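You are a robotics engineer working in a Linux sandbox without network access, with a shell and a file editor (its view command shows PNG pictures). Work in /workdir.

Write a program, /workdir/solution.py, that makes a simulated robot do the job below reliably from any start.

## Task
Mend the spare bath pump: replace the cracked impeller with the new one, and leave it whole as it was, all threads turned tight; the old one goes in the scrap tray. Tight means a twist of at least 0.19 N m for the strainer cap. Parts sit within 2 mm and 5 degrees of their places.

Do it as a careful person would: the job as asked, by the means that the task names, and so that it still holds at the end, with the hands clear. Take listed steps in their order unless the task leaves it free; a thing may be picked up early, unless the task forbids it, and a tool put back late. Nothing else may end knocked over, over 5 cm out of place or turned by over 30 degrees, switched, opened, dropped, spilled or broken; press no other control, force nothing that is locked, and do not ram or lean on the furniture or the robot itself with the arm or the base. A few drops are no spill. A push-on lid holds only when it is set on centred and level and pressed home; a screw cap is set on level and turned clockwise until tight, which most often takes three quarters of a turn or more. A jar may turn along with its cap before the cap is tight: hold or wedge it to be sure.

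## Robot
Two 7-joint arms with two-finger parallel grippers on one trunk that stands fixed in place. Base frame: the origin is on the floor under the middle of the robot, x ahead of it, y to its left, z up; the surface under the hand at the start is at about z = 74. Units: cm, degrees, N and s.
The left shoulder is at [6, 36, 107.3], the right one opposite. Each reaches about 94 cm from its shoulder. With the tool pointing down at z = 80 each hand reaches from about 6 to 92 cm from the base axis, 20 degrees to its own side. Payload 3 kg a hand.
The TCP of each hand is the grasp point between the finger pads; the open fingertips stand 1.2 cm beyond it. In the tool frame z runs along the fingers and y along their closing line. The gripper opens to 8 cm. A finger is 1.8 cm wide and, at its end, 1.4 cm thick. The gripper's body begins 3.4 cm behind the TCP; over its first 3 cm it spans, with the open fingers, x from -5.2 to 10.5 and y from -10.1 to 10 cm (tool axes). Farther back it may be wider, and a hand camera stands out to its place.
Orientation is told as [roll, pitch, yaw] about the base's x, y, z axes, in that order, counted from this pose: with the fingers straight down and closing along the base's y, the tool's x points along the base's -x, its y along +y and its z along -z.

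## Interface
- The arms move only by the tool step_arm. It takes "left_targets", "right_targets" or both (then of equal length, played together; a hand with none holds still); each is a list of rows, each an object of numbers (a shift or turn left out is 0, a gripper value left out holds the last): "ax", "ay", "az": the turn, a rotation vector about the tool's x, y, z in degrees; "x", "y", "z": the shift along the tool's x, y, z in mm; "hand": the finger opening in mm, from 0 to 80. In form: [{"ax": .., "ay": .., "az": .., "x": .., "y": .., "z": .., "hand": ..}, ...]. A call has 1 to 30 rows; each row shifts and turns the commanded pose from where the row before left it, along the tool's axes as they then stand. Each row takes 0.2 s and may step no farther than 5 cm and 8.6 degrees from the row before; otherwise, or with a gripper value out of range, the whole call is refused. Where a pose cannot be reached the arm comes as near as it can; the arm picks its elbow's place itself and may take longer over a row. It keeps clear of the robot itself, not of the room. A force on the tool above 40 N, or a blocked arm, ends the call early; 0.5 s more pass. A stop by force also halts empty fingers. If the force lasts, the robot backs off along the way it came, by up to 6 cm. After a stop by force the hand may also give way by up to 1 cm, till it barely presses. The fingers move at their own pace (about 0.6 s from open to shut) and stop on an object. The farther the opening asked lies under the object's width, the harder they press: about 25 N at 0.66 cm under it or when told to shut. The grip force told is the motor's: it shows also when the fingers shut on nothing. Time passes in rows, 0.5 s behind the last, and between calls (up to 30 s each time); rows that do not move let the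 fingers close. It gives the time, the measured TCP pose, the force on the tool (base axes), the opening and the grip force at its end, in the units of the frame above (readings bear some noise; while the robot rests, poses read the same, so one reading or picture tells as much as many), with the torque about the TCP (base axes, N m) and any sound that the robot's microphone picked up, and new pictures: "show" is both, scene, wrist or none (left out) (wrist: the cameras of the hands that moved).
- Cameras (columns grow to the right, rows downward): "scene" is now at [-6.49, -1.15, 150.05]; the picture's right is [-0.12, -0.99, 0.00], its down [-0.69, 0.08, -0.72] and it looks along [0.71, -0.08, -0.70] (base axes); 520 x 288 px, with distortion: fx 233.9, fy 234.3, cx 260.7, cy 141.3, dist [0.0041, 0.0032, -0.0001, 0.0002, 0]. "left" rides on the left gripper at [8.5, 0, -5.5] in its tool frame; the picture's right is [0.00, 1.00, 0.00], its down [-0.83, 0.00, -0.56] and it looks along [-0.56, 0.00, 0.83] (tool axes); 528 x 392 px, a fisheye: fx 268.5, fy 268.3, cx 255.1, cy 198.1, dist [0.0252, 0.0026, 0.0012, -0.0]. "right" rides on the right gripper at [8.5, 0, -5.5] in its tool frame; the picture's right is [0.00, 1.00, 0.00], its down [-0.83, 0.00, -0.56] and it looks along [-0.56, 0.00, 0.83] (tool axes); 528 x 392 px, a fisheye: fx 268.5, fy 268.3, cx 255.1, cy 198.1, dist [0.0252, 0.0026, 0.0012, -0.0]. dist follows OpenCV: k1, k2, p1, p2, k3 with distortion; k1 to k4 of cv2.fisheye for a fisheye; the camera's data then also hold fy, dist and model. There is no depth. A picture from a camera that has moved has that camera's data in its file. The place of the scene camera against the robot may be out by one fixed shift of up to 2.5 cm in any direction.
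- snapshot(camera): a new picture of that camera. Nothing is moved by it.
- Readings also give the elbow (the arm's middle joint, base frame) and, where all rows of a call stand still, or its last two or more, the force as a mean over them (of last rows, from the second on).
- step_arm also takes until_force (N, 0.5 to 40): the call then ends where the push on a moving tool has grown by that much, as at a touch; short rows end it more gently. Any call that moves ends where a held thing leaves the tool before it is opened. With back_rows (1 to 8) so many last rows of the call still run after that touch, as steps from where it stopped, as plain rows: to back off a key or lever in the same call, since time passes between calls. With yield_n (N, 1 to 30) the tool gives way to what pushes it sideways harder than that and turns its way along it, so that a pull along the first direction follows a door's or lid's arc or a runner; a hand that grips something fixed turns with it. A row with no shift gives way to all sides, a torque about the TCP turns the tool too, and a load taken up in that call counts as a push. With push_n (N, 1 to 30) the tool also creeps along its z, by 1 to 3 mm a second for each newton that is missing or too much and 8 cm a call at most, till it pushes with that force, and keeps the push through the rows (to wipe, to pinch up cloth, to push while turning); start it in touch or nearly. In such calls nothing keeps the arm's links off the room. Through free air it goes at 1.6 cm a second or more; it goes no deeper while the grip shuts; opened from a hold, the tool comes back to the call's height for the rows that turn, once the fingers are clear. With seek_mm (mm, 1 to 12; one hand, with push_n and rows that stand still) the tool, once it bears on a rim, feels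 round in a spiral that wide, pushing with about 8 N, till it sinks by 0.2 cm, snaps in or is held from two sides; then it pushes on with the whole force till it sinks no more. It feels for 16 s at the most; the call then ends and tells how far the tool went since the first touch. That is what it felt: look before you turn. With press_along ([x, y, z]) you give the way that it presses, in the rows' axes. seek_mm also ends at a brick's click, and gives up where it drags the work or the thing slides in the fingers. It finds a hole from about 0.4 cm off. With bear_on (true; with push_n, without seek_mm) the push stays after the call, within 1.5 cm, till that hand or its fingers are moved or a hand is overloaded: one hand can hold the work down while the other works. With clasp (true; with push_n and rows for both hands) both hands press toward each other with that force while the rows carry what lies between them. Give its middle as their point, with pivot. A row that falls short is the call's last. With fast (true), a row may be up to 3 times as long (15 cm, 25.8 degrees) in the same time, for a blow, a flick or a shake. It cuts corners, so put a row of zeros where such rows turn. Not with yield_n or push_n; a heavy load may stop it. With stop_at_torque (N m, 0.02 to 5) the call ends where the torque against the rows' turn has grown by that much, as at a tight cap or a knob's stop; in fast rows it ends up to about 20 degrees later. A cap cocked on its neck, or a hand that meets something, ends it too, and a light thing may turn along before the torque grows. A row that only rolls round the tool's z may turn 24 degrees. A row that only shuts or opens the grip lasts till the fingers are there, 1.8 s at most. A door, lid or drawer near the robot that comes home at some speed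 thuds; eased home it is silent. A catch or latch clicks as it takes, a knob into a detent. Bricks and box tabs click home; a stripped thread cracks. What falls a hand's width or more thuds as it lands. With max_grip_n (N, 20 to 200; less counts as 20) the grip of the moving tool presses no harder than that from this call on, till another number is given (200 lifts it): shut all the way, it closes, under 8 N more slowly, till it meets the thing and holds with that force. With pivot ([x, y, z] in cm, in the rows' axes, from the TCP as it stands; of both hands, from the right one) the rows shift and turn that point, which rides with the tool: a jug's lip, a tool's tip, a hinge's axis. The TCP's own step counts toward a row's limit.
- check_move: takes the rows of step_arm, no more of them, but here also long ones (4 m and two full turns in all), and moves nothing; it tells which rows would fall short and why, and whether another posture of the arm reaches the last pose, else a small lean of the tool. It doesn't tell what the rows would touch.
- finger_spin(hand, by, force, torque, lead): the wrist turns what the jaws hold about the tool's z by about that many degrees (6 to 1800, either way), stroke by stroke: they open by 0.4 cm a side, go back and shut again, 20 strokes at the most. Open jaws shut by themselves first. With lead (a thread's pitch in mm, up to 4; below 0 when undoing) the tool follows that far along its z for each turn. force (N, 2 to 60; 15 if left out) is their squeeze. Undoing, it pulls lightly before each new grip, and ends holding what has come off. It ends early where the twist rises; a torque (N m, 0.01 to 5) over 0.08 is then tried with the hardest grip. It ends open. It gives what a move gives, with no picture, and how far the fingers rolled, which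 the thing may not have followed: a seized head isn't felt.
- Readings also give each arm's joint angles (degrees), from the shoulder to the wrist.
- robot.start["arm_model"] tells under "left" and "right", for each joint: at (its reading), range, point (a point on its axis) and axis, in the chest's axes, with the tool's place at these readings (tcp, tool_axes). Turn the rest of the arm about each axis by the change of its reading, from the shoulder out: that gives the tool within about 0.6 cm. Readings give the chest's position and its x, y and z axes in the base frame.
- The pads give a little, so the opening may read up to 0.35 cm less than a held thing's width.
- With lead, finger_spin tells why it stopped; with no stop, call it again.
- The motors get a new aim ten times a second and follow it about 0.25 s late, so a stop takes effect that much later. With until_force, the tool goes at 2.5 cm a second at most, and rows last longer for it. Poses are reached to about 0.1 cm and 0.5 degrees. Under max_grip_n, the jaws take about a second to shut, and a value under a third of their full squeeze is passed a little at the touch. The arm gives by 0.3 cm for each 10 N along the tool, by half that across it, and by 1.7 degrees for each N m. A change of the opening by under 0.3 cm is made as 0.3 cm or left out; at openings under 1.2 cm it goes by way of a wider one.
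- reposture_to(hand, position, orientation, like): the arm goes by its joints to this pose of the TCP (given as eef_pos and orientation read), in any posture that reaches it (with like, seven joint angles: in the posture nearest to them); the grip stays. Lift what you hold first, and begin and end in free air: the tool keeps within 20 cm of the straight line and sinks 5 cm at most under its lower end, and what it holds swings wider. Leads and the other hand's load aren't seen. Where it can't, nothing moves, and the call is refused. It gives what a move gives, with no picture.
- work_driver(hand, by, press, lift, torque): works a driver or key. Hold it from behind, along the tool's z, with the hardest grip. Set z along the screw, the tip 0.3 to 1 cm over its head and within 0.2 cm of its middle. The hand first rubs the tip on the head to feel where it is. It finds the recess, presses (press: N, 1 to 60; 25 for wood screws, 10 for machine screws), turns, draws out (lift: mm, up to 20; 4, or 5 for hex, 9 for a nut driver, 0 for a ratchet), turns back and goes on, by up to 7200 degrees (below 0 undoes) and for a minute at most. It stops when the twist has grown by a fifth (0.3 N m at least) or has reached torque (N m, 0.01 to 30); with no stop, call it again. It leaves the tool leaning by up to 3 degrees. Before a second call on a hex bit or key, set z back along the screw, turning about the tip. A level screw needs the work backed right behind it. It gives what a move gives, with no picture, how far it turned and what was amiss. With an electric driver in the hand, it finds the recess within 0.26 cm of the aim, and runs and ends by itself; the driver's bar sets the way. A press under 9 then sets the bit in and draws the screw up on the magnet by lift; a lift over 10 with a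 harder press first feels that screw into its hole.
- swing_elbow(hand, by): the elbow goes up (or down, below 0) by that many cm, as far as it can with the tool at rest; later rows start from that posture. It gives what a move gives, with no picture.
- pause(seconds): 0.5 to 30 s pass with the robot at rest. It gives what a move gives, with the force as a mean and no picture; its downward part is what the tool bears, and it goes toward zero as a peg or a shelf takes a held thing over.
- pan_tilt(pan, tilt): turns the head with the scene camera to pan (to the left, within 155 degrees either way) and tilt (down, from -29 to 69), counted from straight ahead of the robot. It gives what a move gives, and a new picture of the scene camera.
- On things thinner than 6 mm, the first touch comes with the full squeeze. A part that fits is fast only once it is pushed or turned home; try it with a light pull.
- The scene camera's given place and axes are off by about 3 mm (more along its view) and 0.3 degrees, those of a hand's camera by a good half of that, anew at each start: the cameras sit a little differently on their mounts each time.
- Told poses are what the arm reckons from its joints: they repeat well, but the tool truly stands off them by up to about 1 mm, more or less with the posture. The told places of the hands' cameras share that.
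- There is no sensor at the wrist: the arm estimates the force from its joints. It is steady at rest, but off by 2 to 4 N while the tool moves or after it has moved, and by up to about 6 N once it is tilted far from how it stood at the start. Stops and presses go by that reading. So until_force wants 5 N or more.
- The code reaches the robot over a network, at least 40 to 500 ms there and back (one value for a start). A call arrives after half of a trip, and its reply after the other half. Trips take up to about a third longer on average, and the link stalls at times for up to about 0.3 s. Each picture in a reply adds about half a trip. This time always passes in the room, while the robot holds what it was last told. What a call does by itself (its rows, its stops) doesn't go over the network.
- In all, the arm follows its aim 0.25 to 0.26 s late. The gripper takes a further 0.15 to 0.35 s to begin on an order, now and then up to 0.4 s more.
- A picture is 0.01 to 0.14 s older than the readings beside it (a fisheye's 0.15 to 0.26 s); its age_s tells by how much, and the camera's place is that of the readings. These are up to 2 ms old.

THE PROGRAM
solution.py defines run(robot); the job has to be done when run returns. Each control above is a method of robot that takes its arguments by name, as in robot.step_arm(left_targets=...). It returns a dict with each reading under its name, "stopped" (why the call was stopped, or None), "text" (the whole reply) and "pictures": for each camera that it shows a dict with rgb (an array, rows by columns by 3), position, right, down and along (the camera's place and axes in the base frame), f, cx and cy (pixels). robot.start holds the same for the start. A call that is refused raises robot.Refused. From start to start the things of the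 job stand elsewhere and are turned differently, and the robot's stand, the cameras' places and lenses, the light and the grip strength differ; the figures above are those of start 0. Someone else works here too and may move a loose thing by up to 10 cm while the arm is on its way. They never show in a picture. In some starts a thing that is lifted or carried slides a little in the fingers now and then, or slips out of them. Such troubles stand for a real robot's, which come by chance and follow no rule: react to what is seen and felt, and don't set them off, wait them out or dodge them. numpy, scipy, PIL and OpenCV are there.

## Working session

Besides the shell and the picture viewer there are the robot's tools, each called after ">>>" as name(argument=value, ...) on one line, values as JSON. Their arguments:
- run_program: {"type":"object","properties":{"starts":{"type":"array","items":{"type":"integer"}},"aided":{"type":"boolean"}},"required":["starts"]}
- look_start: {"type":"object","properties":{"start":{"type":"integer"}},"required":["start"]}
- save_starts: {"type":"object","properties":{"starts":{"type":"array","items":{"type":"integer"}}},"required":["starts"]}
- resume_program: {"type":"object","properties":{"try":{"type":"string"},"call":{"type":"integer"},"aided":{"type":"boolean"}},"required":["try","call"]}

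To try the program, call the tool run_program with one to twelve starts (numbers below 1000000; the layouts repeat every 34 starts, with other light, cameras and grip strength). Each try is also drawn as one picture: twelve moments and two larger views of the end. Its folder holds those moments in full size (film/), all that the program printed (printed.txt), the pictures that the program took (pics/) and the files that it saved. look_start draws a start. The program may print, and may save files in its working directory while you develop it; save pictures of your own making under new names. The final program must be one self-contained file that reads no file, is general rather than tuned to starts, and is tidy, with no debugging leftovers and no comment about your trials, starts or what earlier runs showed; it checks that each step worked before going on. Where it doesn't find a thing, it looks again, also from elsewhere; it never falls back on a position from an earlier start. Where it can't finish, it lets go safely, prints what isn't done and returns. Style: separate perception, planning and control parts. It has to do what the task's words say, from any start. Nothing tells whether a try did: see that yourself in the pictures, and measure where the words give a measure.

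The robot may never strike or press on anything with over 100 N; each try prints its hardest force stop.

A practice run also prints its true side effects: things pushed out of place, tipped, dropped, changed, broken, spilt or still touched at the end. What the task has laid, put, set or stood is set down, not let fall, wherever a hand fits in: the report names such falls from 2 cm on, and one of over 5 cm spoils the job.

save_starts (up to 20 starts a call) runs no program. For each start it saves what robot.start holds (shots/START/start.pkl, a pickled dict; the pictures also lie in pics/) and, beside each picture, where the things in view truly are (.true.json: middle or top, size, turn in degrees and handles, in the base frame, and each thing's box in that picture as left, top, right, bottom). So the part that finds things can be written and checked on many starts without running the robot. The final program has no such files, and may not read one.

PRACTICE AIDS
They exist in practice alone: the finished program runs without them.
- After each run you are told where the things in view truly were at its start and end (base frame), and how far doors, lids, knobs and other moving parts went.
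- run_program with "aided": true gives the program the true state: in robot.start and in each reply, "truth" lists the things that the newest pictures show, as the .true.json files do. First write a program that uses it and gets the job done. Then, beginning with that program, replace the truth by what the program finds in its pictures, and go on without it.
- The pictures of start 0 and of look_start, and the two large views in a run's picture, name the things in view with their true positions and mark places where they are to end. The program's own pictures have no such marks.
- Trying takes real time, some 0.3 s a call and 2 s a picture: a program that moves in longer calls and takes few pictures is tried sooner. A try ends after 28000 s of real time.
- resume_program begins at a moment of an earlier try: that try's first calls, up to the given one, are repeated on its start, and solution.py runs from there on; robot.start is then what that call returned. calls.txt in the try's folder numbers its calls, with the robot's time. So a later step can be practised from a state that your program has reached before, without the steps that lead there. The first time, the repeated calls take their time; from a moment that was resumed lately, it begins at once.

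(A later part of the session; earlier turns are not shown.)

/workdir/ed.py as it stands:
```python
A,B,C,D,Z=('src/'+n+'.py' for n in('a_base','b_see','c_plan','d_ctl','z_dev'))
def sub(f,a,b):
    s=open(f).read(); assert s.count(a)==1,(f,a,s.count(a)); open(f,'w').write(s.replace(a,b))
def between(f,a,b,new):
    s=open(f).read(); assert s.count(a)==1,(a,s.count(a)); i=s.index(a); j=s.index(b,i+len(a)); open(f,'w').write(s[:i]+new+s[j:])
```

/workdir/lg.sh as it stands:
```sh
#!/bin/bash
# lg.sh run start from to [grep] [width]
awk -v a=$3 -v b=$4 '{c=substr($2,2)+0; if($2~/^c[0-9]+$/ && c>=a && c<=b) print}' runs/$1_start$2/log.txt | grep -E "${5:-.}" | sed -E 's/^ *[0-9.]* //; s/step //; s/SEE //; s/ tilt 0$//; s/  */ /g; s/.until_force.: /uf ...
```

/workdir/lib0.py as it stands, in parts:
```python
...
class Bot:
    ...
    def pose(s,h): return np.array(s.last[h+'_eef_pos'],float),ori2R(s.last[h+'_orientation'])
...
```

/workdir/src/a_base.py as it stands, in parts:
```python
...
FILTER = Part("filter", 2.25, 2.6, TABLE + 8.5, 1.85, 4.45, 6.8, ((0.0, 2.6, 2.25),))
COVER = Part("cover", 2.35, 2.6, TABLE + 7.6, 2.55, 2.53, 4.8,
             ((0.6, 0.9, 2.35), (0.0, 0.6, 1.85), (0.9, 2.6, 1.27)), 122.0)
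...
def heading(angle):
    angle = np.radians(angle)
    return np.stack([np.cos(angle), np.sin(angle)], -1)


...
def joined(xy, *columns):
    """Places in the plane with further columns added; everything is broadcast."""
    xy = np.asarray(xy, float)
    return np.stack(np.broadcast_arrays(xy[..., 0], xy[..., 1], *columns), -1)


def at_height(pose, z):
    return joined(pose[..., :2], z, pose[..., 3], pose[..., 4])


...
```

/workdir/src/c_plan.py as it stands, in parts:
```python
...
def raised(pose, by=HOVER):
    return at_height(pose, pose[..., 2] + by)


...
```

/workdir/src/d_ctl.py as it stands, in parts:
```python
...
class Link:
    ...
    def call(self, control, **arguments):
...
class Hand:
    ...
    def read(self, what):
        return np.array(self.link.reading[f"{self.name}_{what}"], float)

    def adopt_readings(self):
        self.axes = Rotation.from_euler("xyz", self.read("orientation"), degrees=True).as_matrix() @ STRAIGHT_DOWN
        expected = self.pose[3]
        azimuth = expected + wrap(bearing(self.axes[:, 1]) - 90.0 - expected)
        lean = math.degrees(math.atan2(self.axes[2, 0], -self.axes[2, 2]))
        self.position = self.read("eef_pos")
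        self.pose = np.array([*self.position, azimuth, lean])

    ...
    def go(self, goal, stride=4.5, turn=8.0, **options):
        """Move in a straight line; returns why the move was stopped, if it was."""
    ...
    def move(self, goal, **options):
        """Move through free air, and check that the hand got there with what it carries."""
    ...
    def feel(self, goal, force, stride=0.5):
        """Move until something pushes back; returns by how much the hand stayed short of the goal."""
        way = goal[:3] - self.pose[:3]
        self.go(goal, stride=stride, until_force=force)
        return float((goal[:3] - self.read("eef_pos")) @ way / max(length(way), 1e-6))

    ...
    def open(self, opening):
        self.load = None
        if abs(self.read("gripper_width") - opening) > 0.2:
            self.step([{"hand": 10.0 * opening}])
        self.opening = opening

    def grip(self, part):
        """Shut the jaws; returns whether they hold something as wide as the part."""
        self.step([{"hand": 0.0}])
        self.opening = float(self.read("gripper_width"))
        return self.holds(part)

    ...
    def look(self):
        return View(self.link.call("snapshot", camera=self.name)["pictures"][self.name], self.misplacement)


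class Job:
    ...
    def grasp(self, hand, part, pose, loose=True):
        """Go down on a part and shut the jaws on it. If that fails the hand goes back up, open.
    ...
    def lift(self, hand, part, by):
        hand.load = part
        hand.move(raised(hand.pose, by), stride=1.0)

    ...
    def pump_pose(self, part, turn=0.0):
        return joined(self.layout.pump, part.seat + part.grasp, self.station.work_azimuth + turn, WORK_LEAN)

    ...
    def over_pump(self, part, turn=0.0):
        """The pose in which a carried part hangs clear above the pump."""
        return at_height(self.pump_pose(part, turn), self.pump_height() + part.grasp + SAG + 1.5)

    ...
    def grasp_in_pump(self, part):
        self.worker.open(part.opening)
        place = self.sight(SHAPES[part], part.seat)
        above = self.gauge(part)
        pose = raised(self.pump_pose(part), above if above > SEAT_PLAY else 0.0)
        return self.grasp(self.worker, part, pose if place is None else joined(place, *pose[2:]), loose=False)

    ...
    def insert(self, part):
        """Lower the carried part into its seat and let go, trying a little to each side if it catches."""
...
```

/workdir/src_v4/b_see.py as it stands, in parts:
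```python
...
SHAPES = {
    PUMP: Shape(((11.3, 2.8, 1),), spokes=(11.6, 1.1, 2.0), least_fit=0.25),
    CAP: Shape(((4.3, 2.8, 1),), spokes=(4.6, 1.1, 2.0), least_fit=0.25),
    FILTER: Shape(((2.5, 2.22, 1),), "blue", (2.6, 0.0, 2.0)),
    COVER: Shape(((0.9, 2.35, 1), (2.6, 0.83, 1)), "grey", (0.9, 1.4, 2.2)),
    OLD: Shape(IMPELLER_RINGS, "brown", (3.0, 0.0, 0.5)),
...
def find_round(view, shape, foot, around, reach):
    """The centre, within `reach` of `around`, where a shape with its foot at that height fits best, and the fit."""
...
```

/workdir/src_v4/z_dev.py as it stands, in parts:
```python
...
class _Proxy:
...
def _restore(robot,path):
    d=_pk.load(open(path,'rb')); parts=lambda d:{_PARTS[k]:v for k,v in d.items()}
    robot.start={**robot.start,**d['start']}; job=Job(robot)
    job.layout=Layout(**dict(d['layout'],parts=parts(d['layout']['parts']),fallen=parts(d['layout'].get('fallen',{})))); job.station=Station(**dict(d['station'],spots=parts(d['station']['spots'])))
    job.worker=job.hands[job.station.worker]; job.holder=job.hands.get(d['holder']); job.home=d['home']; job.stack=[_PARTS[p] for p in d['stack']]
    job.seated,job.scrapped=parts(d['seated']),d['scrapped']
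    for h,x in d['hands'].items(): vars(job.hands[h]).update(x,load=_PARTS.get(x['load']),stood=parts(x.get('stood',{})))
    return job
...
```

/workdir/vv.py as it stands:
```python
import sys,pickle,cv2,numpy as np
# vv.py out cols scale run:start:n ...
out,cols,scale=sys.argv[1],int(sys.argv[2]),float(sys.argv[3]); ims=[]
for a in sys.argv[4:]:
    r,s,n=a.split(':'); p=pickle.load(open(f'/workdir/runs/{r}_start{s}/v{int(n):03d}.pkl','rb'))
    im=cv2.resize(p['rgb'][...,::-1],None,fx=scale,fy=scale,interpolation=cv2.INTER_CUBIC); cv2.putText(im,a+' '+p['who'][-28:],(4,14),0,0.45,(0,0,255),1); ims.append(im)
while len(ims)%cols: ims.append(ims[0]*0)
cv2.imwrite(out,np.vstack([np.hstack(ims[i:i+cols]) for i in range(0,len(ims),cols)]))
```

```bash
cd /workdir && grep -E "SEE" runs/036_start112/log.txt | sed -n 10,18p | cut -c1-140; python3 vv.py view/a.png 2 1 036:112:20 036:112:21 036:112:22 036:112:23
```

```text
  83.7 c59 SEE v016 prepare/hold_pump/approach_pump/pump_in_place: strainer_cap foot 74.00 [74.25  9.78] fit 0.42 off [ 0.   -0.02]
  89.4 c64 SEE v017 unscrew/sight: strainer_cap foot 74.00 [74.24  9.8 ] fit 0.38 off [-0.01  0.02]
 223.1 c139 SEE v019 take_out/put_aside/stand/spot:strainer_cap strainer_cap foot 74.00 [72.18 35.93] fit 0.42 off [ 0.05 -0.04]
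 227.2 c143 SEE v020 take_out/grasp_in_pump/sight:filter pump_filter foot 82.50 [74.14  9.76] fit 0.46 off [-0.09 -0.04]
 246.1 c157 SEE v022 take_out/put_aside/stand/spot:filter pump_filter foot 74.00 [66.34 26.18] fit 0.40 off [0.21 0.2 ]
 250.1 c161 SEE v023 take_out/grasp_in_pump/sight:cover pump_cover foot 81.60 [73.89  9.43] fit 0.07 off [-0.35 -0.37]
 260.6 c171 SEE v025 take_out/grasp_askew/on_pump/sight:cover pump_cover foot 81.60 [74.21  9.75] fit 0.07 off [-0.03 -0.05]
 272.0 c181 SEE v027 take_out/on_pump/sight:cover pump_cover foot 81.60 [74.28  9.69] fit 0.06 off [ 0.04 -0.11]
 272.0 c183 SEE v029 take_out/grasp_askew/on_pump/sight:cover pump_cover foot 81.60 [74.23  9.74] fit 0.08 off [-0.   -0.06]
```

View /workdir/view/a.png

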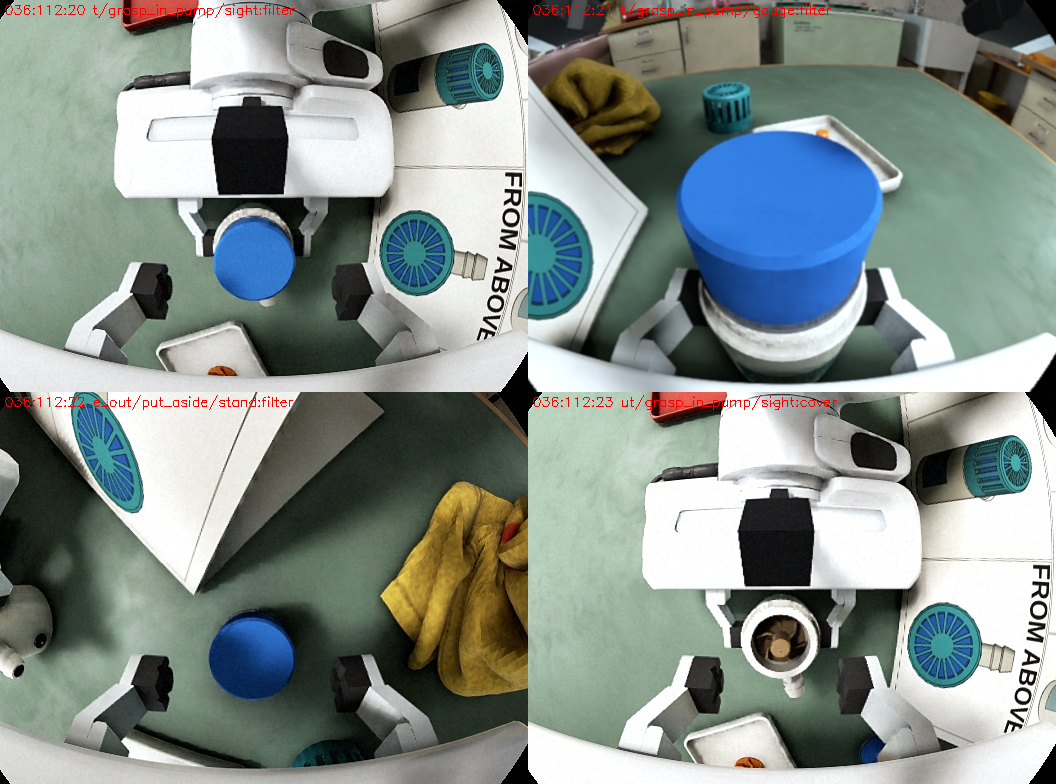

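```bash
cd /workdir && cat mkx.sh src/x_tip.py src/x_drop.py; ls runs/036_start112 | grep -v "^v" ; sed -n 138,150p runs/036_start112/calls.txt | cut -c1-160
```

```text
cd /workdir; cat src/[a-d]_*.py src/z_dev.py src/x_$1.py > solution.py; python3 -c "import solution"
def run(robot):
    R=_Proxy(robot); job=_restore(R,'/workdir/runs/021_start14/s226_put_in_NEW.pkl'); w=job.worker; L=job.layout
    try:
        for part,lean in ((COVER,88),(COVER,70)):
          try:
            held=part.by_waist(0); S=job.obstacles(w,part); place=L.parts[part][0]
            poses=joined(place,TABLE+held.grasp,np.arange(-180,181,15.),-28.); m=w.arm.merit(np.stack([poses,raised(poses)]),held.opening,S).min(0)
            pose=poses[m.argmax()]; w.open(held.opening); job.travel(w,raised(pose)); w.feel(pose,8.); w.grip(held); del L.parts[part]; job.lift(w,held,3)
            goal=np.array([76,-42,TABLE+(4.5 if lean<80 else 7 if lean<100 else 13),-100,lean]); job.travel(w,goal); w.open(8); w.move(raised(backed_off(goal,3),8))
            job.find(part,goal[:2]); print(part.name[:6],L.parts[part][0],L.fallen.get(part,(0,[]))[0])
            _log('NOW')
            if job.take(w,part): job.put_aside(w,part); print('ok')
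            else: print('out of reach')
          except Slipped as e: print(e); job.recover(w,part)
    except Exception: print(_tb.format_exc()[-500:])
    open('log.txt','w').write('\n'.join(_LOG)+'\n')
def _truth(hand,part):
    r=hand.link.call('snapshot',camera=hand.name); t=[t for t in r['truth'] if t['name']==_NAMES[part]]
    return t[0] if t else None
def run(robot):
    R=_Proxy(robot); job=_restore(R,'/workdir/runs/021_start14/s226_put_in_NEW.pkl'); w=job.worker; L=job.layout
    rng=np.random.default_rng(SEED)
    try:
        for part in ORDER:
            for off,dz in DROPS.get(_PN[part],[]):
              try:
                if part in job.stack: job.take_out(part)
                if not job.take(w,part): job.rescue(part); job.take(w,part)
                h=job.over_pump(part); h[:2]+=off*heading(rng.uniform(0,360)); job.travel(w,h); w.move(raised(h,dz)); w.open(part.opening); w.link.call('pause',seconds=1.5)
                w.move(raised(h,2)); job.look_down_on(L.pump,102.0); t=_truth(w,part); n=_S['n']; job.holder.look()
                print(part.name[:6],off,dz,'v%d'%n,t and (np.round(t['centre'][:2]-L.pump,1),t['foot_top_z'],t['tilt']),'seat',part.seat)
                job.travel(w,raised(h,1))
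              except Slipped as e: print(e)
              job.recover(w,part)
              print('   ->','in' if part in job.stack else (L.parts[part][0]-L.pump,L.fallen.get(part,(0,[]))[0],L.fallen.get(part,(0,[]))[1][:2]))
            job.put_in(part)
    except Exception: print(_tb.format_exc()[-500:])
    open('log.txt','w').write('\n'.join(_LOG)+'\n')
SEED=1; ORDER=(NEW,COVER,FILTER,CAP)
DROPS={'CAP':[(0.6,-1),(1.0,-2),(0.8,-2)],'FILTER':[(0.6,-2),(1.0,-2.5)]}
calls.txt
film
film.png
log.txt
pics
printed.txt
s130_take_out_CAP.pkl
s139_take_out_FILTER.pkl
s157_take_out_COVER.pkl
solution.py
138 223.1 s step_arm
139 223.2 s snapshot
140 224.4 s step_arm
141 226.4 s step_arm
142 227.2 s reposture_to
143 227.3 s snapshot
144 227.4 s snapshot
145 228.4 s step_arm
146 231.1 s step_arm
147 233.0 s step_arm
148 234.7 s step_arm
149 237.1 s step_arm
150 237.9 s reposture_to
```

```bash
cd /workdir && cat > src/x_stick.py <<'E'
def _tr(hand):
    r=hand.link.call('snapshot',camera=hand.name); return {t['name'][5:]:(t['foot_top_z'][0],t['tilt'],t['centre'][:2]) for t in r['truth'] if t['name'] in('pump cover','pump filter')}
def run(robot):
    R=_Proxy(robot); job=_restore(R,'/workdir/runs/036_start112/s139_take_out_FILTER.pkl'); w=job.worker; L=job.layout
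    try:
        for off in (None,None,(0,0),(0.1,0),(-0.1,0),(-0.2,0),(0,0.15),(0,-0.15),None):
            if off is None: ok=job.grasp_in_pump(FILTER)
            else:
                w.open(FILTER.opening); p=job.pump_pose(FILTER); p[:2]+=off; ok=job.grasp(w,FILTER,p,loose=False)
            a=_tr(job.holder); wd=w.read('gripper_width')
            job.stack.remove(FILTER); job.lift(w,FILTER,job.over_pump(FILTER)[2]-w.pose[2]); b=_tr(job.holder)
            print(off,ok,wd,'v%d'%_S['n'],a,'->',b)
            job.insert(FILTER); w.move(raised(w.pose))
    except Exception: print(_tb.format_exc()[-500:])
    open('log.txt','w').write('\n'.join(_LOG)+'\n')
E
bash mkx.sh stick
```

```text
(no output)
```

>>> resume_program(try="036_start112", call=139, aided=true)

```text
start 112: the program ran to its end; ended at 361 s after 119 calls; force stops 0; side effects: pump body is still touched; picture: runs/037_start112/film.png
truly, at the start (base frame, cm): spare bath pump middle [77.0, 11.6, 78.1], turned 108.0 degrees; new impeller middle [80.7, 25.6, 75.9], turned 103.0 degrees; pump filter middle [78.0, 11.9, 83.8], turned 108.0 degrees; strainer cap middle [78.0, 11.9, 83.3], turned 108.0 degrees; pump scrap top [79.3, -20.4, 74.4], turned 88.0 degrees; spare bath pump leaflet middle [50.6, 3.3, 87.3], turned 76.0 degrees; yellow t-shirt middle [52.2, 41.6, 77.2], its own corners (two of the hem, then the upper outer ends) [[60.1, 42.0, 74.1], [52.9, 41.2, 74.1], [47.3, 51.4, 74.1], [57.7, 33.9, 74.1]], the middle of its top edge [43.8, 43.8, 74.5], 20% lying open; scrap tray middle [79.3, -20.4, 74.8], turned 88.0 degrees; blue shorts middle [53.1, -39.5, 77.4], its own corners (two of the hem, then the upper outer ends) [[57.7, -40.6, 74.1], [56.8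, -27.6, 74.1], [46.4, -27.7, 74.5], [43.8, -42.5, 74.2]], the middle of its top edge [51.1, -32.0, 74.1], 18% lying open; spares dish middle [80.7, 25.6, 74.8], turned 103.0 degrees
truly, at the end (base frame, cm): spare bath pump middle [74.1, 10.8, 78.1], turned 4.0 degrees; new impeller middle [80.7, 25.6, 75.9], turned 103.0 degrees; pump cover middle [74.2, 9.7, 82.9], turned 4.0 degrees; pump filter middle [74.2, 9.8, 83.8], turned 2.0 degrees; strainer cap middle [72.1, 35.9, 76.3], turned 164.0 degrees; pump scrap top [79.3, -20.4, 74.4], turned 88.0 degrees; spares dish middle [80.7, 25.6, 74.8], turned 103.0 degrees; spare bath pump leaflet middle [50.6, 3.3, 87.3], turned 76.0 degrees; scrap tray middle [79.3, -20.4, 74.8], turned 88.0 degrees; yellow t-shirt middle [52.2, 41.6, 77.2], its own corners (two of the hem, then the upper outer ends) [[60.1, 42.0, 74.1], [52.9, 41.2, 74.1], [47.3, 51.4, 74.1], [57.7, 33.9, 74.1]], the middle of its top edge [43.8, 43.8, 74.5], 20% lying open
None True 4.35 v4 {'cover': (81.6, 0, [74.1, 9.7]), 'filter': (82.5, 0, [74.1, 9.8])} -> {'cover': (81.6, 0, [74.1, 9.7]), 'filter': (87.6, 0, [74.2, 9.7])}
None True 4.42 v8 {'cover': (81.6, 0, [74.3, 9.7]), 'filter': (82.5, 0, [74.3, 9.8])} -> {'cover': (81.6, 0, [74.3, 9.7]), 'filter': (87.7, 0, [74.3, 9.8])}
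(0, 0) True 4.42 v10 {'cover': (81.6, 0, [74.3, 9.7]), 'filter': (82.5, 0, [74.2, 9.8])} -> {'cover': (81.6, 0, [74.3, 9.7]), 'filter': (87.7, 0, [74.2, 9.8])}
(0.1, 0) True 4.38 v12 {'cover': (81.6, 0, [74.3, 9.7]), 'filter': (82.5, 1, [74.3, 9.7])} -> {'cover': (81.6, 0, [74.3, 9.7]), 'filter': (87.7, 1, [74.3, 9.7])}
(-0.1, 0) True 4.42 v14 {'cover': (81.6, 0, [74.1, 9.8]), 'filter': (82.5, 0, [74.1, 9.7])} -> {'cover': (81.6, 0, [74.1, 9.8]), 'filter': (87.7, 0, [74.1, 9.7])}
(-0.2, 0) True 4.42 v16 {'cover': (81.6, 0, [74.1, 9.8]), 'filter': (82.5, 0, [74.1, 9.8])} -> {'cover': (81.6, 0, [74.1, 9.8]), 'filter': (87.7, 0, [74.0, 9.8])}
(0, 0.15) True 4.4 v18 {'cover': (81.6, 0, [74.2, 9.7]), 'filter': (82.5, 0, [74.2, 9.7])} -> {'cover': (81.6, 0, [74.2, 9.7]), 'filter': (87.7, 0, [74.2, 9.7])}
(0, -0.15) True 4.42 v20 {'cover': (81.6, 0, [74.2, 9.6]), 'filter': (82.5, 0, [74.2, 9.6])} -> {'cover': (81.6, 0, [74.2, 9.6]), 'filter': (87.7, 0, [74.2, 9.6])}
None True 4.4 v24 {'cover': (81.6, 0, [74.2, 9.7]), 'filter': (82.5, 0, [74.3, 9.7])} -> {'cover': (81.6, 0, [74.2, 9.7]), 'filter': (87.7, 0, [74.3, 9.7])}
```

```bash
cd /workdir && cat > src/x_stick.py <<'E'
def _tr(hand):
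    r=hand.link.call('snapshot',camera=hand.name); return {t['name'][5:]:(t['foot_top_z'][0],t['tilt'],t['centre'][:2]) for t in r['truth'] if t['name'] in('pump cover','pump filter')}
def run(robot):
    R=_Proxy(robot); job=_restore(R,'/workdir/runs/036_start112/s139_take_out_FILTER.pkl'); w=job.worker; L=job.layout
    try:
        w.adopt_readings(); w.opening=4.35; w.load=FILTER; job.stack.remove(FILTER)
        print(w.pose,_tr(job.holder),_tr(w))
    except Exception: print(_tb.format_exc()[-500:])
    open('log.txt','w').write('\n'.join(_LOG)+'\n')
E
bash mkx.sh stick
```

```text
(no output)
```

>>> resume_program(try="036_start112", call=148, aided=true)

```text
start 112: the program ran to its end; ended at 235 s after 2 calls; force stops 0; side effects: pump body is still touched; pump filter is still touched; picture: runs/038_start112/film.png
truly, at the start (base frame, cm): spare bath pump middle [77.0, 11.6, 78.1], turned 108.0 degrees; new impeller middle [80.7, 25.6, 75.9], turned 103.0 degrees; pump filter middle [78.0, 11.9, 83.8], turned 108.0 degrees; strainer cap middle [78.0, 11.9, 83.3], turned 108.0 degrees; pump scrap top [79.3, -20.4, 74.4], turned 88.0 degrees; spare bath pump leaflet middle [50.6, 3.3, 87.3], turned 76.0 degrees; yellow t-shirt middle [52.2, 41.6, 77.2], its own corners (two of the hem, then the upper outer ends) [[60.1, 42.0, 74.1], [52.9, 41.2, 74.1], [47.3, 51.4, 74.1], [57.7, 33.9, 74.1]], the middle of its top edge [43.8, 43.8, 74.5], 20% lying open; scrap tray middle [79.3, -20.4, 74.8], turned 88.0 degrees; blue shorts middle [53.1, -39.5, 77.4], its own corners (two of the hem, then the upper outer ends) [[57.7, -40.6, 74.1], [56.8, -27.6, 74.1], [46.4, -27.7, 74.5], [43.8, -42.5, 74.2]], the middle of its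 top edge [51.1, -32.0, 74.1], 18% lying open; spares dish middle [80.7, 25.6, 74.8], turned 103.0 degrees
truly, at the end (base frame, cm): spare bath pump middle [74.1, 10.8, 78.1], turned 4.0 degrees; new impeller middle [80.7, 25.6, 75.9], turned 103.0 degrees; pump cover middle [74.1, 9.7, 88.0], turned 4.0 degrees; pump filter middle [74.1, 9.7, 88.9], turned 4.0 degrees; strainer cap middle [72.1, 35.9, 76.3], turned 164.0 degrees; cracked impeller middle [74.2, 9.7, 82.1], turned 4.0 degrees; pump scrap top [79.3, -20.4, 74.4], turned 88.0 degrees; spares dish middle [80.7, 25.6, 74.8], turned 103.0 degrees; spare bath pump leaflet middle [50.6, 3.3, 87.3], turned 76.0 degrees; scrap tray middle [79.3, -20.4, 74.8], turned 88.0 degrees; yellow t-shirt middle [52.2, 41.6, 77.2], its own corners (two of the hem, then the upper outer ends) [[60.1, 42.0, 74.1], [52.9, 41.2, 74.1], [47.3, 51.4, 74.1], [57.7, 33.9, 74.1]], the middle of its top edge [43.8, 43.8, 74.5], 20% lying open
[74.16  9.73 89.49 80.05 32.2 ] {'cover': (86.7, 0, [74.1, 9.7]), 'filter': (87.6, 0, [74.1, 9.7])} {'cover': (86.7, 0, [74.1, 9.7]), 'filter': (87.6, 0, [74.1, 9.7])}
```

```bash
cd /workdir && python3 vv.py view/a.png 2 1 038:112:1 038:112:2 037:112:4 037:112:3
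```

```text
(no output)
```

View /workdir/view/a.png

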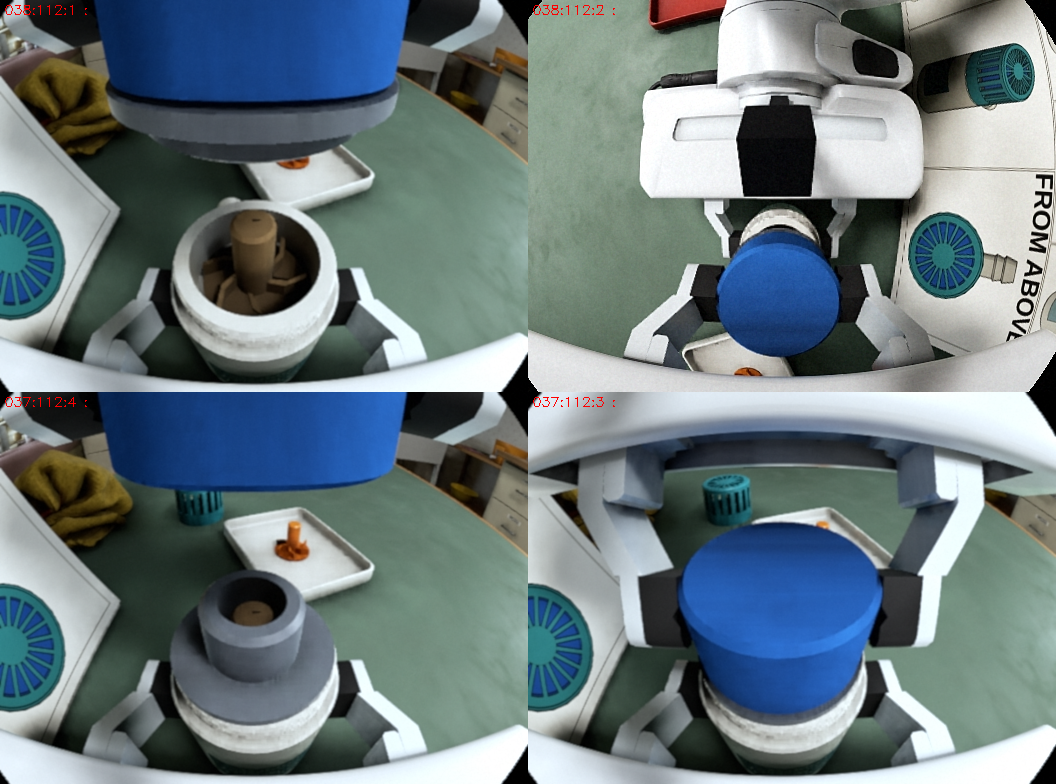

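```bash
cd /workdir && cat > src/x_stick.py <<'E'
def _tr(hand):
    r=hand.link.call('snapshot',camera=hand.name); return {t['name'][5:]:(t['foot_top_z'][0],t['tilt'],t['centre'][:2]) for t in r['truth'] if t['name'] in('pump cover','pump filter')}
def run(robot):
    R=_Proxy(robot); job=_restore(R,'/workdir/runs/036_start112/s139_take_out_FILTER.pkl'); w=job.worker; L=job.layout
    try:
        w.adopt_readings(); w.opening=4.35; w.load=FILTER; job.stack.remove(FILTER)
        for k in range(4):
            print(_tr(job.holder),'fit %.2f'%find_round(job.holder.look(),SHAPES[COVER],COVER.seat,L.pump,0.5)[1])
            print(' insert',job.insert(FILTER),_tr(job.holder)); w.move(raised(w.pose))
            ok=job.grasp_in_pump(FILTER)
            job.stack.remove(FILTER); job.lift(w,FILTER,job.over_pump(FILTER)[2]-w.pose[2])
    except Exception: print(_tb.format_exc()[-500:])
    open('log.txt','w').write('\n'.join(_LOG)+'\n')
E
bash mkx.sh stick; grep -h "gauge:cover" -A0 runs/036_*/log.txt | head -3; for s in runs/036_start*; do grep -B3 "find_height" $s/log.txt | grep -A1 "SEE.*pump_cover" | grep -o "find_height.*" | sed -E 's/([0-9]\.[0-9]{2})[0-9]*/\1/g' | tr '\n' ' '; echo; done
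```

```text
find_height (81.92, 0.39) find_height (81.92, 0.38) 
find_height (81.61, 0.42) find_height (81.59, 0.40) 
find_height (81.72, 0.39) find_height (81.71, 0.41) 
find_height (81.54, 0.38) find_height (81.54, 0.38) 
find_height (81.70, 0.43) find_height (81.70, 0.41) 
find_height (81.63, 0.36) find_height (81.57, 0.37) 
find_height (81.48, 0.39) find_height (81.49, 0.39) 
find_height (81.44, 0.43) find_height (81.45, 0.44) 
find_height (81.80, 0.40) find_height (81.82, 0.41) 
find_height (81.59, 0.41) find_height (81.58, 0.40) 
find_height (81.03, 0.09) find_height (81.11, 0.08) 
find_height (81.86, 0.36) find_height (81.87, 0.38) 
```

>>> resume_program(try="036_start112", call=148, aided=true)

```text
start 112: the program ran to its end; ended at 302 s after 68 calls; force stops 0; side effects: pump body is still touched; pump filter is still touched; picture: runs/039_start112/film.png
truly, at the start (base frame, cm): spare bath pump middle [77.0, 11.6, 78.1], turned 108.0 degrees; new impeller middle [80.7, 25.6, 75.9], turned 103.0 degrees; pump filter middle [78.0, 11.9, 83.8], turned 108.0 degrees; strainer cap middle [78.0, 11.9, 83.3], turned 108.0 degrees; pump scrap top [79.3, -20.4, 74.4], turned 88.0 degrees; spare bath pump leaflet middle [50.6, 3.3, 87.3], turned 76.0 degrees; yellow t-shirt middle [52.2, 41.6, 77.2], its own corners (two of the hem, then the upper outer ends) [[60.1, 42.0, 74.1], [52.9, 41.2, 74.1], [47.3, 51.4, 74.1], [57.7, 33.9, 74.1]], the middle of its top edge [43.8, 43.8, 74.5], 20% lying open; scrap tray middle [79.3, -20.4, 74.8], turned 88.0 degrees; blue shorts middle [53.1, -39.5, 77.4], its own corners (two of the hem, then the upper outer ends) [[57.7, -40.6, 74.1], [56.8, -27.6, 74.1], [46.4, -27.7, 74.5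], [43.8, -42.5, 74.2]], the middle of its top edge [51.1, -32.0, 74.1], 18% lying open; spares dish middle [80.7, 25.6, 74.8], turned 103.0 degrees
truly, at the end (base frame, cm): spare bath pump middle [74.1, 10.8, 78.1], turned 4.0 degrees; new impeller middle [80.7, 25.6, 75.9], turned 103.0 degrees; pump cover middle [74.3, 9.7, 82.9], turned 4.0 degrees; pump filter middle [74.3, 9.7, 89.0], turned 4.0 degrees; strainer cap middle [72.1, 35.9, 76.3], turned 164.0 degrees; cracked impeller middle [74.2, 9.7, 82.1], turned 4.0 degrees; pump scrap top [79.3, -20.4, 74.4], turned 88.0 degrees; spares dish middle [80.7, 25.6, 74.8], turned 103.0 degrees; spare bath pump leaflet middle [50.6, 3.3, 87.3], turned 76.0 degrees; scrap tray middle [79.3, -20.4, 74.8], turned 88.0 degrees; yellow t-shirt middle [52.2, 41.6, 77.2], its own corners (two of the hem, then the upper outer ends) [[60.1, 42.0, 74.1], [52.9, 41.2, 74.1], [47.3, 51.4, 74.1], [57.7, 33.9, 74.1]], the middle of its top edge [43.8, 43.8, 74.5], 20% lying open
{'cover': (86.7, 0, [74.1, 9.7]), 'filter': (87.6, 0, [74.1, 9.7])} fit 0.05
 insert True {'cover': (81.6, 0, [74.2, 9.7]), 'filter': (82.5, 0, [74.2, 9.7])}
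{'cover': (81.6, 0, [74.2, 9.7]), 'filter': (87.7, 0, [74.3, 9.7])} fit 0.38
 insert True {'cover': (81.6, 0, [74.3, 9.7]), 'filter': (82.5, 0, [74.2, 9.8])}
{'cover': (86.8, 0, [74.3, 9.7]), 'filter': (87.7, 0, [74.3, 9.7])} fit 0.06
 insert True {'cover': (81.6, 0, [74.2, 9.8]), 'filter': (82.5, 0, [74.2, 9.8])}
{'cover': (86.8, 0, [74.2, 9.7]), 'filter': (87.7, 0, [74.2, 9.7])} fit 0.05
 insert True {'cover': (81.6, 0, [74.3, 9.7]), 'filter': (82.5, 0, [74.3, 9.7])}
```

```bash
cd /workdir && ./lg.sh 039 112 0 70 'grasp:filter|lift|insert:filter .*uf|SEE.*filter foot' 170
```

```text
c12 v004 grasp_in_pump/sight:filter filter foot 82.50 [74.28 9.71] fit 0.46 off [0.05 -0.09] err [0.08 0.01] [82.5, 85.2]
c14 l grasp_in_pump/grasp:filter 1 [74.31, 9.79, 89.85] F [-1.2, -1.1, -2.3] Tz 0.09 -0.05 w 6.75 0.1 
c15 l grasp_in_pump/grasp:filter 11 {uf8.0} [74.27, 9.69, 84.37] F [-0.3, -0.8, -1.8] Tz 0.03 -0.06 w 6.75 0.0 
c16 l grasp_in_pump/grasp:filter 1 0.0 [74.26, 9.69, 84.37] F [-0.3, -0.9, -1.9] Tz 0.03 -0.06 w 4.35 33.8 
c17 l lift:filter 6 [74.27, 9.76, 89.54] F [0.3, -0.1, -2.7] Tz 0.01 -0.09 w 4.42 33.6 
c29 v009 grasp_in_pump/sight:filter filter foot 82.50 [74.29 9.79] fit 0.48 off [0.05 -0.01] err [0.09 -0.01] [82.5, 85.2]
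c31 l grasp_in_pump/grasp:filter 1 [74.24, 9.77, 89.87] F [-0.5, -0.9, -2.2] Tz -0.01 -0.05 w 6.83 0.0 
c32 l grasp_in_pump/grasp:filter 11 {uf8.0} [74.28, 9.78, 84.35] F [-0.9, -1.4, -1.2] Tz 0.13 -0.05 w 6.83 0.1 
c33 l grasp_in_pump/grasp:filter 1 0.0 [74.28, 9.78, 84.34] F [-0.8, -1.4, -1.2] Tz 0.13 -0.05 w 4.42 34.0 
c34 l lift:filter 6 [74.26, 9.75, 89.57] F [-0.5, -0.1, -2.9] Tz 0.29 -0.01 w 4.42 34.1 
c46 v014 grasp_in_pump/sight:filter filter foot 82.50 [74.24 9.82] fit 0.47 off [-0. 0.02] err [0.04 0.02] [82.5, 85.2]
c48 l grasp_in_pump/grasp:filter 1 [74.2, 9.79, 89.83] F [0.3, -0.7, -2.6] Tz -0.13 -0.01 w 6.83 0.0 
c49 l grasp_in_pump/grasp:filter 11 {uf8.0} [74.22, 9.82, 84.33] F [-0.5, -0.5, -1.7] Tz -0.03 -0.03 w 6.83 0.0 
c50 l grasp_in_pump/grasp:filter 1 0.0 [74.22, 9.82, 84.33] F [-0.5, -0.5, -1.7] Tz -0.03 -0.01 w 4.42 34.1 
c51 l lift:filter 6 [74.24, 9.79, 89.53] F [-0.7, 0.0, -1.8] Tz 0.07 0.0 w 4.42 33.6 
c63 v019 grasp_in_pump/sight:filter filter foot 82.50 [74.3 9.81] fit 0.47 off [0.06 0.01] err [-0. 0.11] [82.5, 85.2]
c65 l grasp_in_pump/grasp:filter 1 [74.3, 9.8, 89.87] F [0.2, -1.0, -1.2] Tz -0.04 0.03 w 6.83 0.0 
c66 l grasp_in_pump/grasp:filter 11 {uf8.0} [74.33, 9.84, 84.29] F [-1.3, -0.7, -1.7] Tz 0.22 0.01 w 6.83 0.0 
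c67 l grasp_in_pump/grasp:filter 1 0.0 [74.33, 9.85, 84.3] F [-1.3, -0.7, -1.6] Tz 0.2 0.04 w 4.42 33.9 
c68 l lift:filter 6 [74.32, 9.83, 89.53] F [-0.8, -1.3, -1.2] Tz 0.01 0.03 w 4.42 33.9 
```

```bash
cd /workdir && cat > src/x_stick.py <<'E'
def _tr(hand):
    r=hand.link.call('snapshot',camera=hand.name); return {t['name'][5:]:t for t in r['truth'] if t['name'] in('pump cover','pump filter')}
def run(robot):
    R=_Proxy(robot); job=_restore(R,'/workdir/runs/036_start112/s139_take_out_FILTER.pkl'); w=job.worker; L=job.layout
    try:
        w.adopt_readings(); w.opening=4.35; w.load=FILTER; job.stack.remove(FILTER); out=[]
        for twist in [0]*8+[7]*6+[0]*6:
            job.insert(FILTER)
            p=job.pump_pose(FILTER); w.move(p); w.grip(FILTER); job.stack.remove(FILTER); w.load=FILTER
            if twist: w.move(job.pump_pose(FILTER,twist))
            job.lift(w,FILTER,job.over_pump(FILTER)[2]-w.pose[2])
            t=_tr(job.holder); c,f=t['cover'],t['filter']
            out.append('%d:%s(%s,%s)'%(twist,'STUCK' if c['foot_top_z'][0]>82 else 'free',[v for k,v in c.items() if 'turn' in k or 'yaw' in k],[v for k,v in f.items() if 'turn' in k or 'yaw' in k]))
    except Exception: print(_tb.format_exc()[-500:])
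    print(' '.join(out))
    open('log.txt','w').write('\n'.join(_LOG)+'\n')
E
bash mkx.sh stick
```

```text
(no output)
```

>>> resume_program(try="036_start112", call=148, aided=true)

```text
start 112: the program ran to its end; ended at 433 s after 160 calls; force stops 0; side effects: pump body is still touched; pump filter is still touched; picture: runs/040_start112/film.png
truly, at the start (base frame, cm): spare bath pump middle [77.0, 11.6, 78.1], turned 108.0 degrees; new impeller middle [80.7, 25.6, 75.9], turned 103.0 degrees; pump filter middle [78.0, 11.9, 83.8], turned 108.0 degrees; strainer cap middle [78.0, 11.9, 83.3], turned 108.0 degrees; pump scrap top [79.3, -20.4, 74.4], turned 88.0 degrees; spare bath pump leaflet middle [50.6, 3.3, 87.3], turned 76.0 degrees; yellow t-shirt middle [52.2, 41.6, 77.2], its own corners (two of the hem, then the upper outer ends) [[60.1, 42.0, 74.1], [52.9, 41.2, 74.1], [47.3, 51.4, 74.1], [57.7, 33.9, 74.1]], the middle of its top edge [43.8, 43.8, 74.5], 20% lying open; scrap tray middle [79.3, -20.4, 74.8], turned 88.0 degrees; blue shorts middle [53.1, -39.5, 77.4], its own corners (two of the hem, then the upper outer ends) [[57.7, -40.6, 74.1], [56.8, -27.6, 74.1], [46.4, -27.7, 74.5], [43.8, -42.5, 74.2]], the middle of its top edge [51.1, -32.0, 74.1], 18% lying open; spares dish middle [80.7, 25.6, 74.8], turned 103.0 degrees
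truly, at the end (base frame, cm): spare bath pump middle [74.1, 10.8, 78.1], turned 4.0 degrees; new impeller middle [80.7, 25.6, 75.9], turned 103.0 degrees; pump cover middle [74.2, 9.7, 82.9], turned 4.0 degrees; pump filter middle [74.2, 9.7, 89.1], turned 3.0 degrees; strainer cap middle [72.1, 35.9, 76.3], turned 164.0 degrees; cracked impeller middle [74.2, 9.8, 82.1], turned 4.0 degrees; pump scrap top [79.3, -20.4, 74.4], turned 88.0 degrees; spares dish middle [80.7, 25.6, 74.8], turned 103.0 degrees; spare bath pump leaflet middle [50.6, 3.3, 87.3], turned 76.0 degrees; scrap tray middle [79.3, -20.4, 74.8], turned 88.0 degrees; yellow t-shirt middle [52.2, 41.6, 77.2], its own corners (two of the hem, then the upper outer ends) [[60.1, 42.0, 74.1], [52.9, 41.2, 74.1], [47.3, 51.4, 74.1], [57.7, 33.9, 74.1]], the middle of its top edge [43.8, 43.8, 74.5], 20% lying open
0:free([4.0],[4.0]) 0:STUCK([4.0],[4.0]) 0:STUCK([3.0],[3.0]) 0:STUCK([3.0],[3.0]) 0:STUCK([3.0],[3.0]) 0:STUCK([3.0],[3.0]) 0:STUCK([3.0],[3.0]) 0:STUCK([3.0],[3.0]) 7:STUCK([10.0],[10.0]) 7:STUCK([10.0],[10.0]) 7:STUCK([9.0],[9.0]) 7:STUCK([10.0],[10.0]) 7:free([3.0],[10.0]) 7:free([4.0],[10.0]) 0:free([4.0],[3.0]) 0:free([4.0],[3.0]) 0:free([4.0],[3.0]) 0:free([5.0],[3.0]) 0:free([5.0],[3.0]) 0:free([4.0],[3.0])
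```

```bash
cd /workdir && cat > src/x_stick.py <<'E'
def _tr(hand):
    r=hand.link.call('snapshot',camera=hand.name); return {t['name'][5:]:t for t in r['truth'] if t['name'] in('pump cover','pump filter')}
def _yaw(t): return [v for k,v in t.items() if 'turn' in k or 'yaw' in k][0]
def run(robot):
    R=_Proxy(robot); job=_restore(R,'/workdir/runs/036_start112/s139_take_out_FILTER.pkl'); w=job.worker; L=job.layout; out=[]
    def cycle(name,side=(0,0),down=0,twist=0):
        job.insert(FILTER)
        p=job.pump_pose(FILTER); w.move(p); w.grip(FILTER); job.stack.remove(FILTER); w.load=FILTER; F=''
        if name!='plain':
            q=p.copy(); q[:2]+=side[0]*heading(p[3])+side[1]*heading(p[3]+90); q[2]-=down; w.go(q); F=str(w.read('force'))
            if twist: q=q.copy(); q[3]+=twist; w.go(q,turn=5.)
        job.lift(w,FILTER,job.over_pump(FILTER)[2]-w.pose[2])
        t=_tr(job.holder); c,f=t['cover'],t['filter']; stuck=c['foot_top_z'][0]>82
        out.append('%s%s:%s(%d,%d)'%(name,F,'STUCK' if stuck else 'free',_yaw(c),_yaw(f))); return stuck
    try:
        w.adopt_readings(); w.opening=4.35; w.load=FILTER; job.stack.remove(FILTER)
        for k in range(5):
            for _ in range(4):
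                if cycle('plain'): break
            else: break
            for _ in range(3):
                if not cycle(*REM): break
    except Exception: print(_tb.format_exc()[-500:])
    print(' '.join(out))
    open('log.txt','w').write('\n'.join(_LOG)+'\n')
REM=('side',(0,0.25),0,0)
E
bash mkx.sh stick
```

```text
(no output)
```

>>> resume_program(try="036_start112", call=148, aided=true)

```text
start 112: the program ran to its end; ended at 274 s after 30 calls; force stops 0; side effects: pump body is still touched; pump filter is still touched; picture: runs/041_start112/film.png
truly, at the start (base frame, cm): spare bath pump middle [77.0, 11.6, 78.1], turned 108.0 degrees; new impeller middle [80.7, 25.6, 75.9], turned 103.0 degrees; pump filter middle [78.0, 11.9, 83.8], turned 108.0 degrees; strainer cap middle [78.0, 11.9, 83.3], turned 108.0 degrees; pump scrap top [79.3, -20.4, 74.4], turned 88.0 degrees; spare bath pump leaflet middle [50.6, 3.3, 87.3], turned 76.0 degrees; yellow t-shirt middle [52.2, 41.6, 77.2], its own corners (two of the hem, then the upper outer ends) [[60.1, 42.0, 74.1], [52.9, 41.2, 74.1], [47.3, 51.4, 74.1], [57.7, 33.9, 74.1]], the middle of its top edge [43.8, 43.8, 74.5], 20% lying open; scrap tray middle [79.3, -20.4, 74.8], turned 88.0 degrees; blue shorts middle [53.1, -39.5, 77.4], its own corners (two of the hem, then the upper outer ends) [[57.7, -40.6, 74.1], [56.8, -27.6, 74.1], [46.4, -27.7, 74.5], [43.8, -42.5, 74.2]], the middle of its top edge [51.1, -32.0, 74.1], 18% lying open; spares dish middle [80.7, 25.6, 74.8], turned 103.0 degrees
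truly, at the end (base frame, cm): spare bath pump middle [74.1, 10.8, 78.1], turned 4.0 degrees; new impeller middle [80.7, 25.6, 75.9], turned 103.0 degrees; pump cover middle [74.2, 9.8, 82.9], turned 4.0 degrees; pump filter middle [74.2, 9.7, 89.0], turned 4.0 degrees; strainer cap middle [72.1, 35.9, 76.3], turned 164.0 degrees; cracked impeller middle [74.2, 9.7, 82.1], turned 4.0 degrees; pump scrap top [79.3, -20.4, 74.4], turned 88.0 degrees; spares dish middle [80.7, 25.6, 74.8], turned 103.0 degrees; spare bath pump leaflet middle [50.6, 3.3, 87.3], turned 76.0 degrees; scrap tray middle [79.3, -20.4, 74.8], turned 88.0 degrees; yellow t-shirt middle [52.2, 41.6, 77.2], its own corners (two of the hem, then the upper outer ends) [[60.1, 42.0, 74.1], [52.9, 41.2, 74.1], [47.3, 51.4, 74.1], [57.7, 33.9, 74.1]], the middle of its top edge [43.8, 43.8, 74.5], 20% lying open
plain:free(4,4) plain:free(4,4) plain:free(4,4) plain:free(4,4)
```

```bash
cd /workdir && python3 - <<'E'
from ed import *
between('src/x_stick.py','        for k in range(5):\n','    except Exception','''        stuck=False; n=0
        for k in range(45):
            n=n+1 if stuck else 0
            stuck=cycle(*REM) if n>=2 else cycle('p')
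''')
sub('src/x_stick.py',"name!='plain'","name!='p'")
sub('src/x_stick.py',"'STUCK' if stuck else 'free'","'S' if stuck else 'f'")
E
bash mkx.sh stick
```

```text
(no output)
```

>>> resume_program(try="036_start112", call=148, aided=true)

```text
start 112: the program ran to its end; ended at 660 s after 332 calls; force stops 0; side effects: pump body is still touched; pump filter is still touched; picture: runs/042_start112/film.png
truly, at the start (base frame, cm): spare bath pump middle [77.0, 11.6, 78.1], turned 108.0 degrees; new impeller middle [80.7, 25.6, 75.9], turned 103.0 degrees; pump filter middle [78.0, 11.9, 83.8], turned 108.0 degrees; strainer cap middle [78.0, 11.9, 83.3], turned 108.0 degrees; pump scrap top [79.3, -20.4, 74.4], turned 88.0 degrees; spare bath pump leaflet middle [50.6, 3.3, 87.3], turned 76.0 degrees; yellow t-shirt middle [52.2, 41.6, 77.2], its own corners (two of the hem, then the upper outer ends) [[60.1, 42.0, 74.1], [52.9, 41.2, 74.1], [47.3, 51.4, 74.1], [57.7, 33.9, 74.1]], the middle of its top edge [43.8, 43.8, 74.5], 20% lying open; scrap tray middle [79.3, -20.4, 74.8], turned 88.0 degrees; blue shorts middle [53.1, -39.5, 77.4], its own corners (two of the hem, then the upper outer ends) [[57.7, -40.6, 74.1], [56.8, -27.6, 74.1], [46.4, -27.7, 74.5], [43.8, -42.5, 74.2]], the middle of its top edge [51.1, -32.0, 74.1], 18% lying open; spares dish middle [80.7, 25.6, 74.8], turned 103.0 degrees
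truly, at the end (base frame, cm): spare bath pump middle [74.1, 10.8, 78.1], turned 4.0 degrees; new impeller middle [80.7, 25.6, 75.9], turned 103.0 degrees; pump cover middle [74.2, 9.8, 82.9], turned 4.0 degrees; pump filter middle [74.2, 9.7, 89.0], turned 1.0 degrees; strainer cap middle [72.1, 35.9, 76.3], turned 164.0 degrees; cracked impeller middle [74.1, 9.7, 82.1], turned 4.0 degrees; pump scrap top [79.3, -20.4, 74.4], turned 88.0 degrees; spares dish middle [80.7, 25.6, 74.8], turned 103.0 degrees; spare bath pump leaflet middle [50.6, 3.3, 87.3], turned 76.0 degrees; scrap tray middle [79.3, -20.4, 74.8], turned 88.0 degrees; yellow t-shirt middle [52.2, 41.6, 77.2], its own corners (two of the hem, then the upper outer ends) [[60.1, 42.0, 74.1], [52.9, 41.2, 74.1], [47.3, 51.4, 74.1], [57.7, 33.9, 74.1]], the middle of its top edge [43.8, 43.8, 74.5], 20% lying open
p:f(4,4) p:f(4,4) p:f(4,4) p:f(4,4) p:f(4,4) p:f(4,4) p:f(4,4) p:f(4,4) p:f(4,4) p:f(4,4) p:f(4,3) p:S(3,3) p:f(4,3) p:f(3,3) p:S(3,3) p:S(3,3) side[ 2.  -1.4 -1.8]:S(3,3) side[ 0.6 -0.5 -2.4]:S(3,3) side[ 2.8 -1.6 -1.1]:S(3,3) side[ 2.7  0.6 -1.3]:S(3,3) side[-0.6 -0.5 -1.7]:f(2,2) p:f(3,2) p:f(4,2) p:f(4,3) p:f(4,3) p:f(4,2) p:f(4,2) p:f(4,2) p:f(4,2) p:f(4,2) p:f(4,2) p:f(4,2) p:f(4,2) p:f(4,2) p:f(4,2) p:f(4,2) p:f(4,2) p:f(4,2) p:f(4,2) p:f(4,2) p:f(4,2) p:f(4,2) p:f(4,1) p:f(4,1) p:f(4,1)
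```

```bash
cd /workdir && cat > src/x_stick.py <<'E'
def _tr(hand):
    r=hand.link.call('snapshot',camera=hand.name); return {t['name'][5:]:t for t in r['truth'] if t['name'] in('pump cover','pump filter')}
def _yaw(t): return [v for k,v in t.items() if 'turn' in k or 'yaw' in k][0]
def run(robot):
    R=_Proxy(robot); job=_restore(R,'/workdir/runs/036_start112/s139_take_out_FILTER.pkl'); w=job.worker; L=job.layout; out=[]
    def cycle(name,side=0,down=0,twist=0):
        p=joined(w.pose[:2],*job.pump_pose(FILTER)[2:]); w.move(at_height(p,w.pose[2])); w.feel(p,12.)
        q=p.copy(); q[:2]+=side*heading(p[3]+90); q[2]-=down; w.go(q); F=str(w.read('force'))
        if twist: q=q.copy(); q[3]+=twist; w.go(q,turn=5.)
        w.go(joined(p[:2],p[2],*q[3:]))
        job.lift(w,FILTER,job.over_pump(FILTER)[2]-w.pose[2])
        t=_tr(job.holder); c,f=t['cover'],t['filter']; stuck=c['foot_top_z'][0]>82
        out.append('%s%s:%s(%d,%d)'%(name,F,'S' if stuck else 'f',_yaw(c),_yaw(f))); return stuck
    try:
        w.adopt_readings(); w.opening=4.35; w.load=FILTER; job.stack.remove(FILTER)
        for rem in REM:
            if not cycle(*rem): break
    except Exception: print(_tb.format_exc()[-500:])
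    print(' '.join(out))
    open('log.txt','w').write('\n'.join(_LOG)+'\n')
REM=[('none',0,0,0),('twist',0,-0.1,15),('press',0,0.3,15),('press',0,0.3,-15),('side',0.5,0,15),('side',-0.5,0,15)]
E
bash mkx.sh stick
```

```text
(no output)
```

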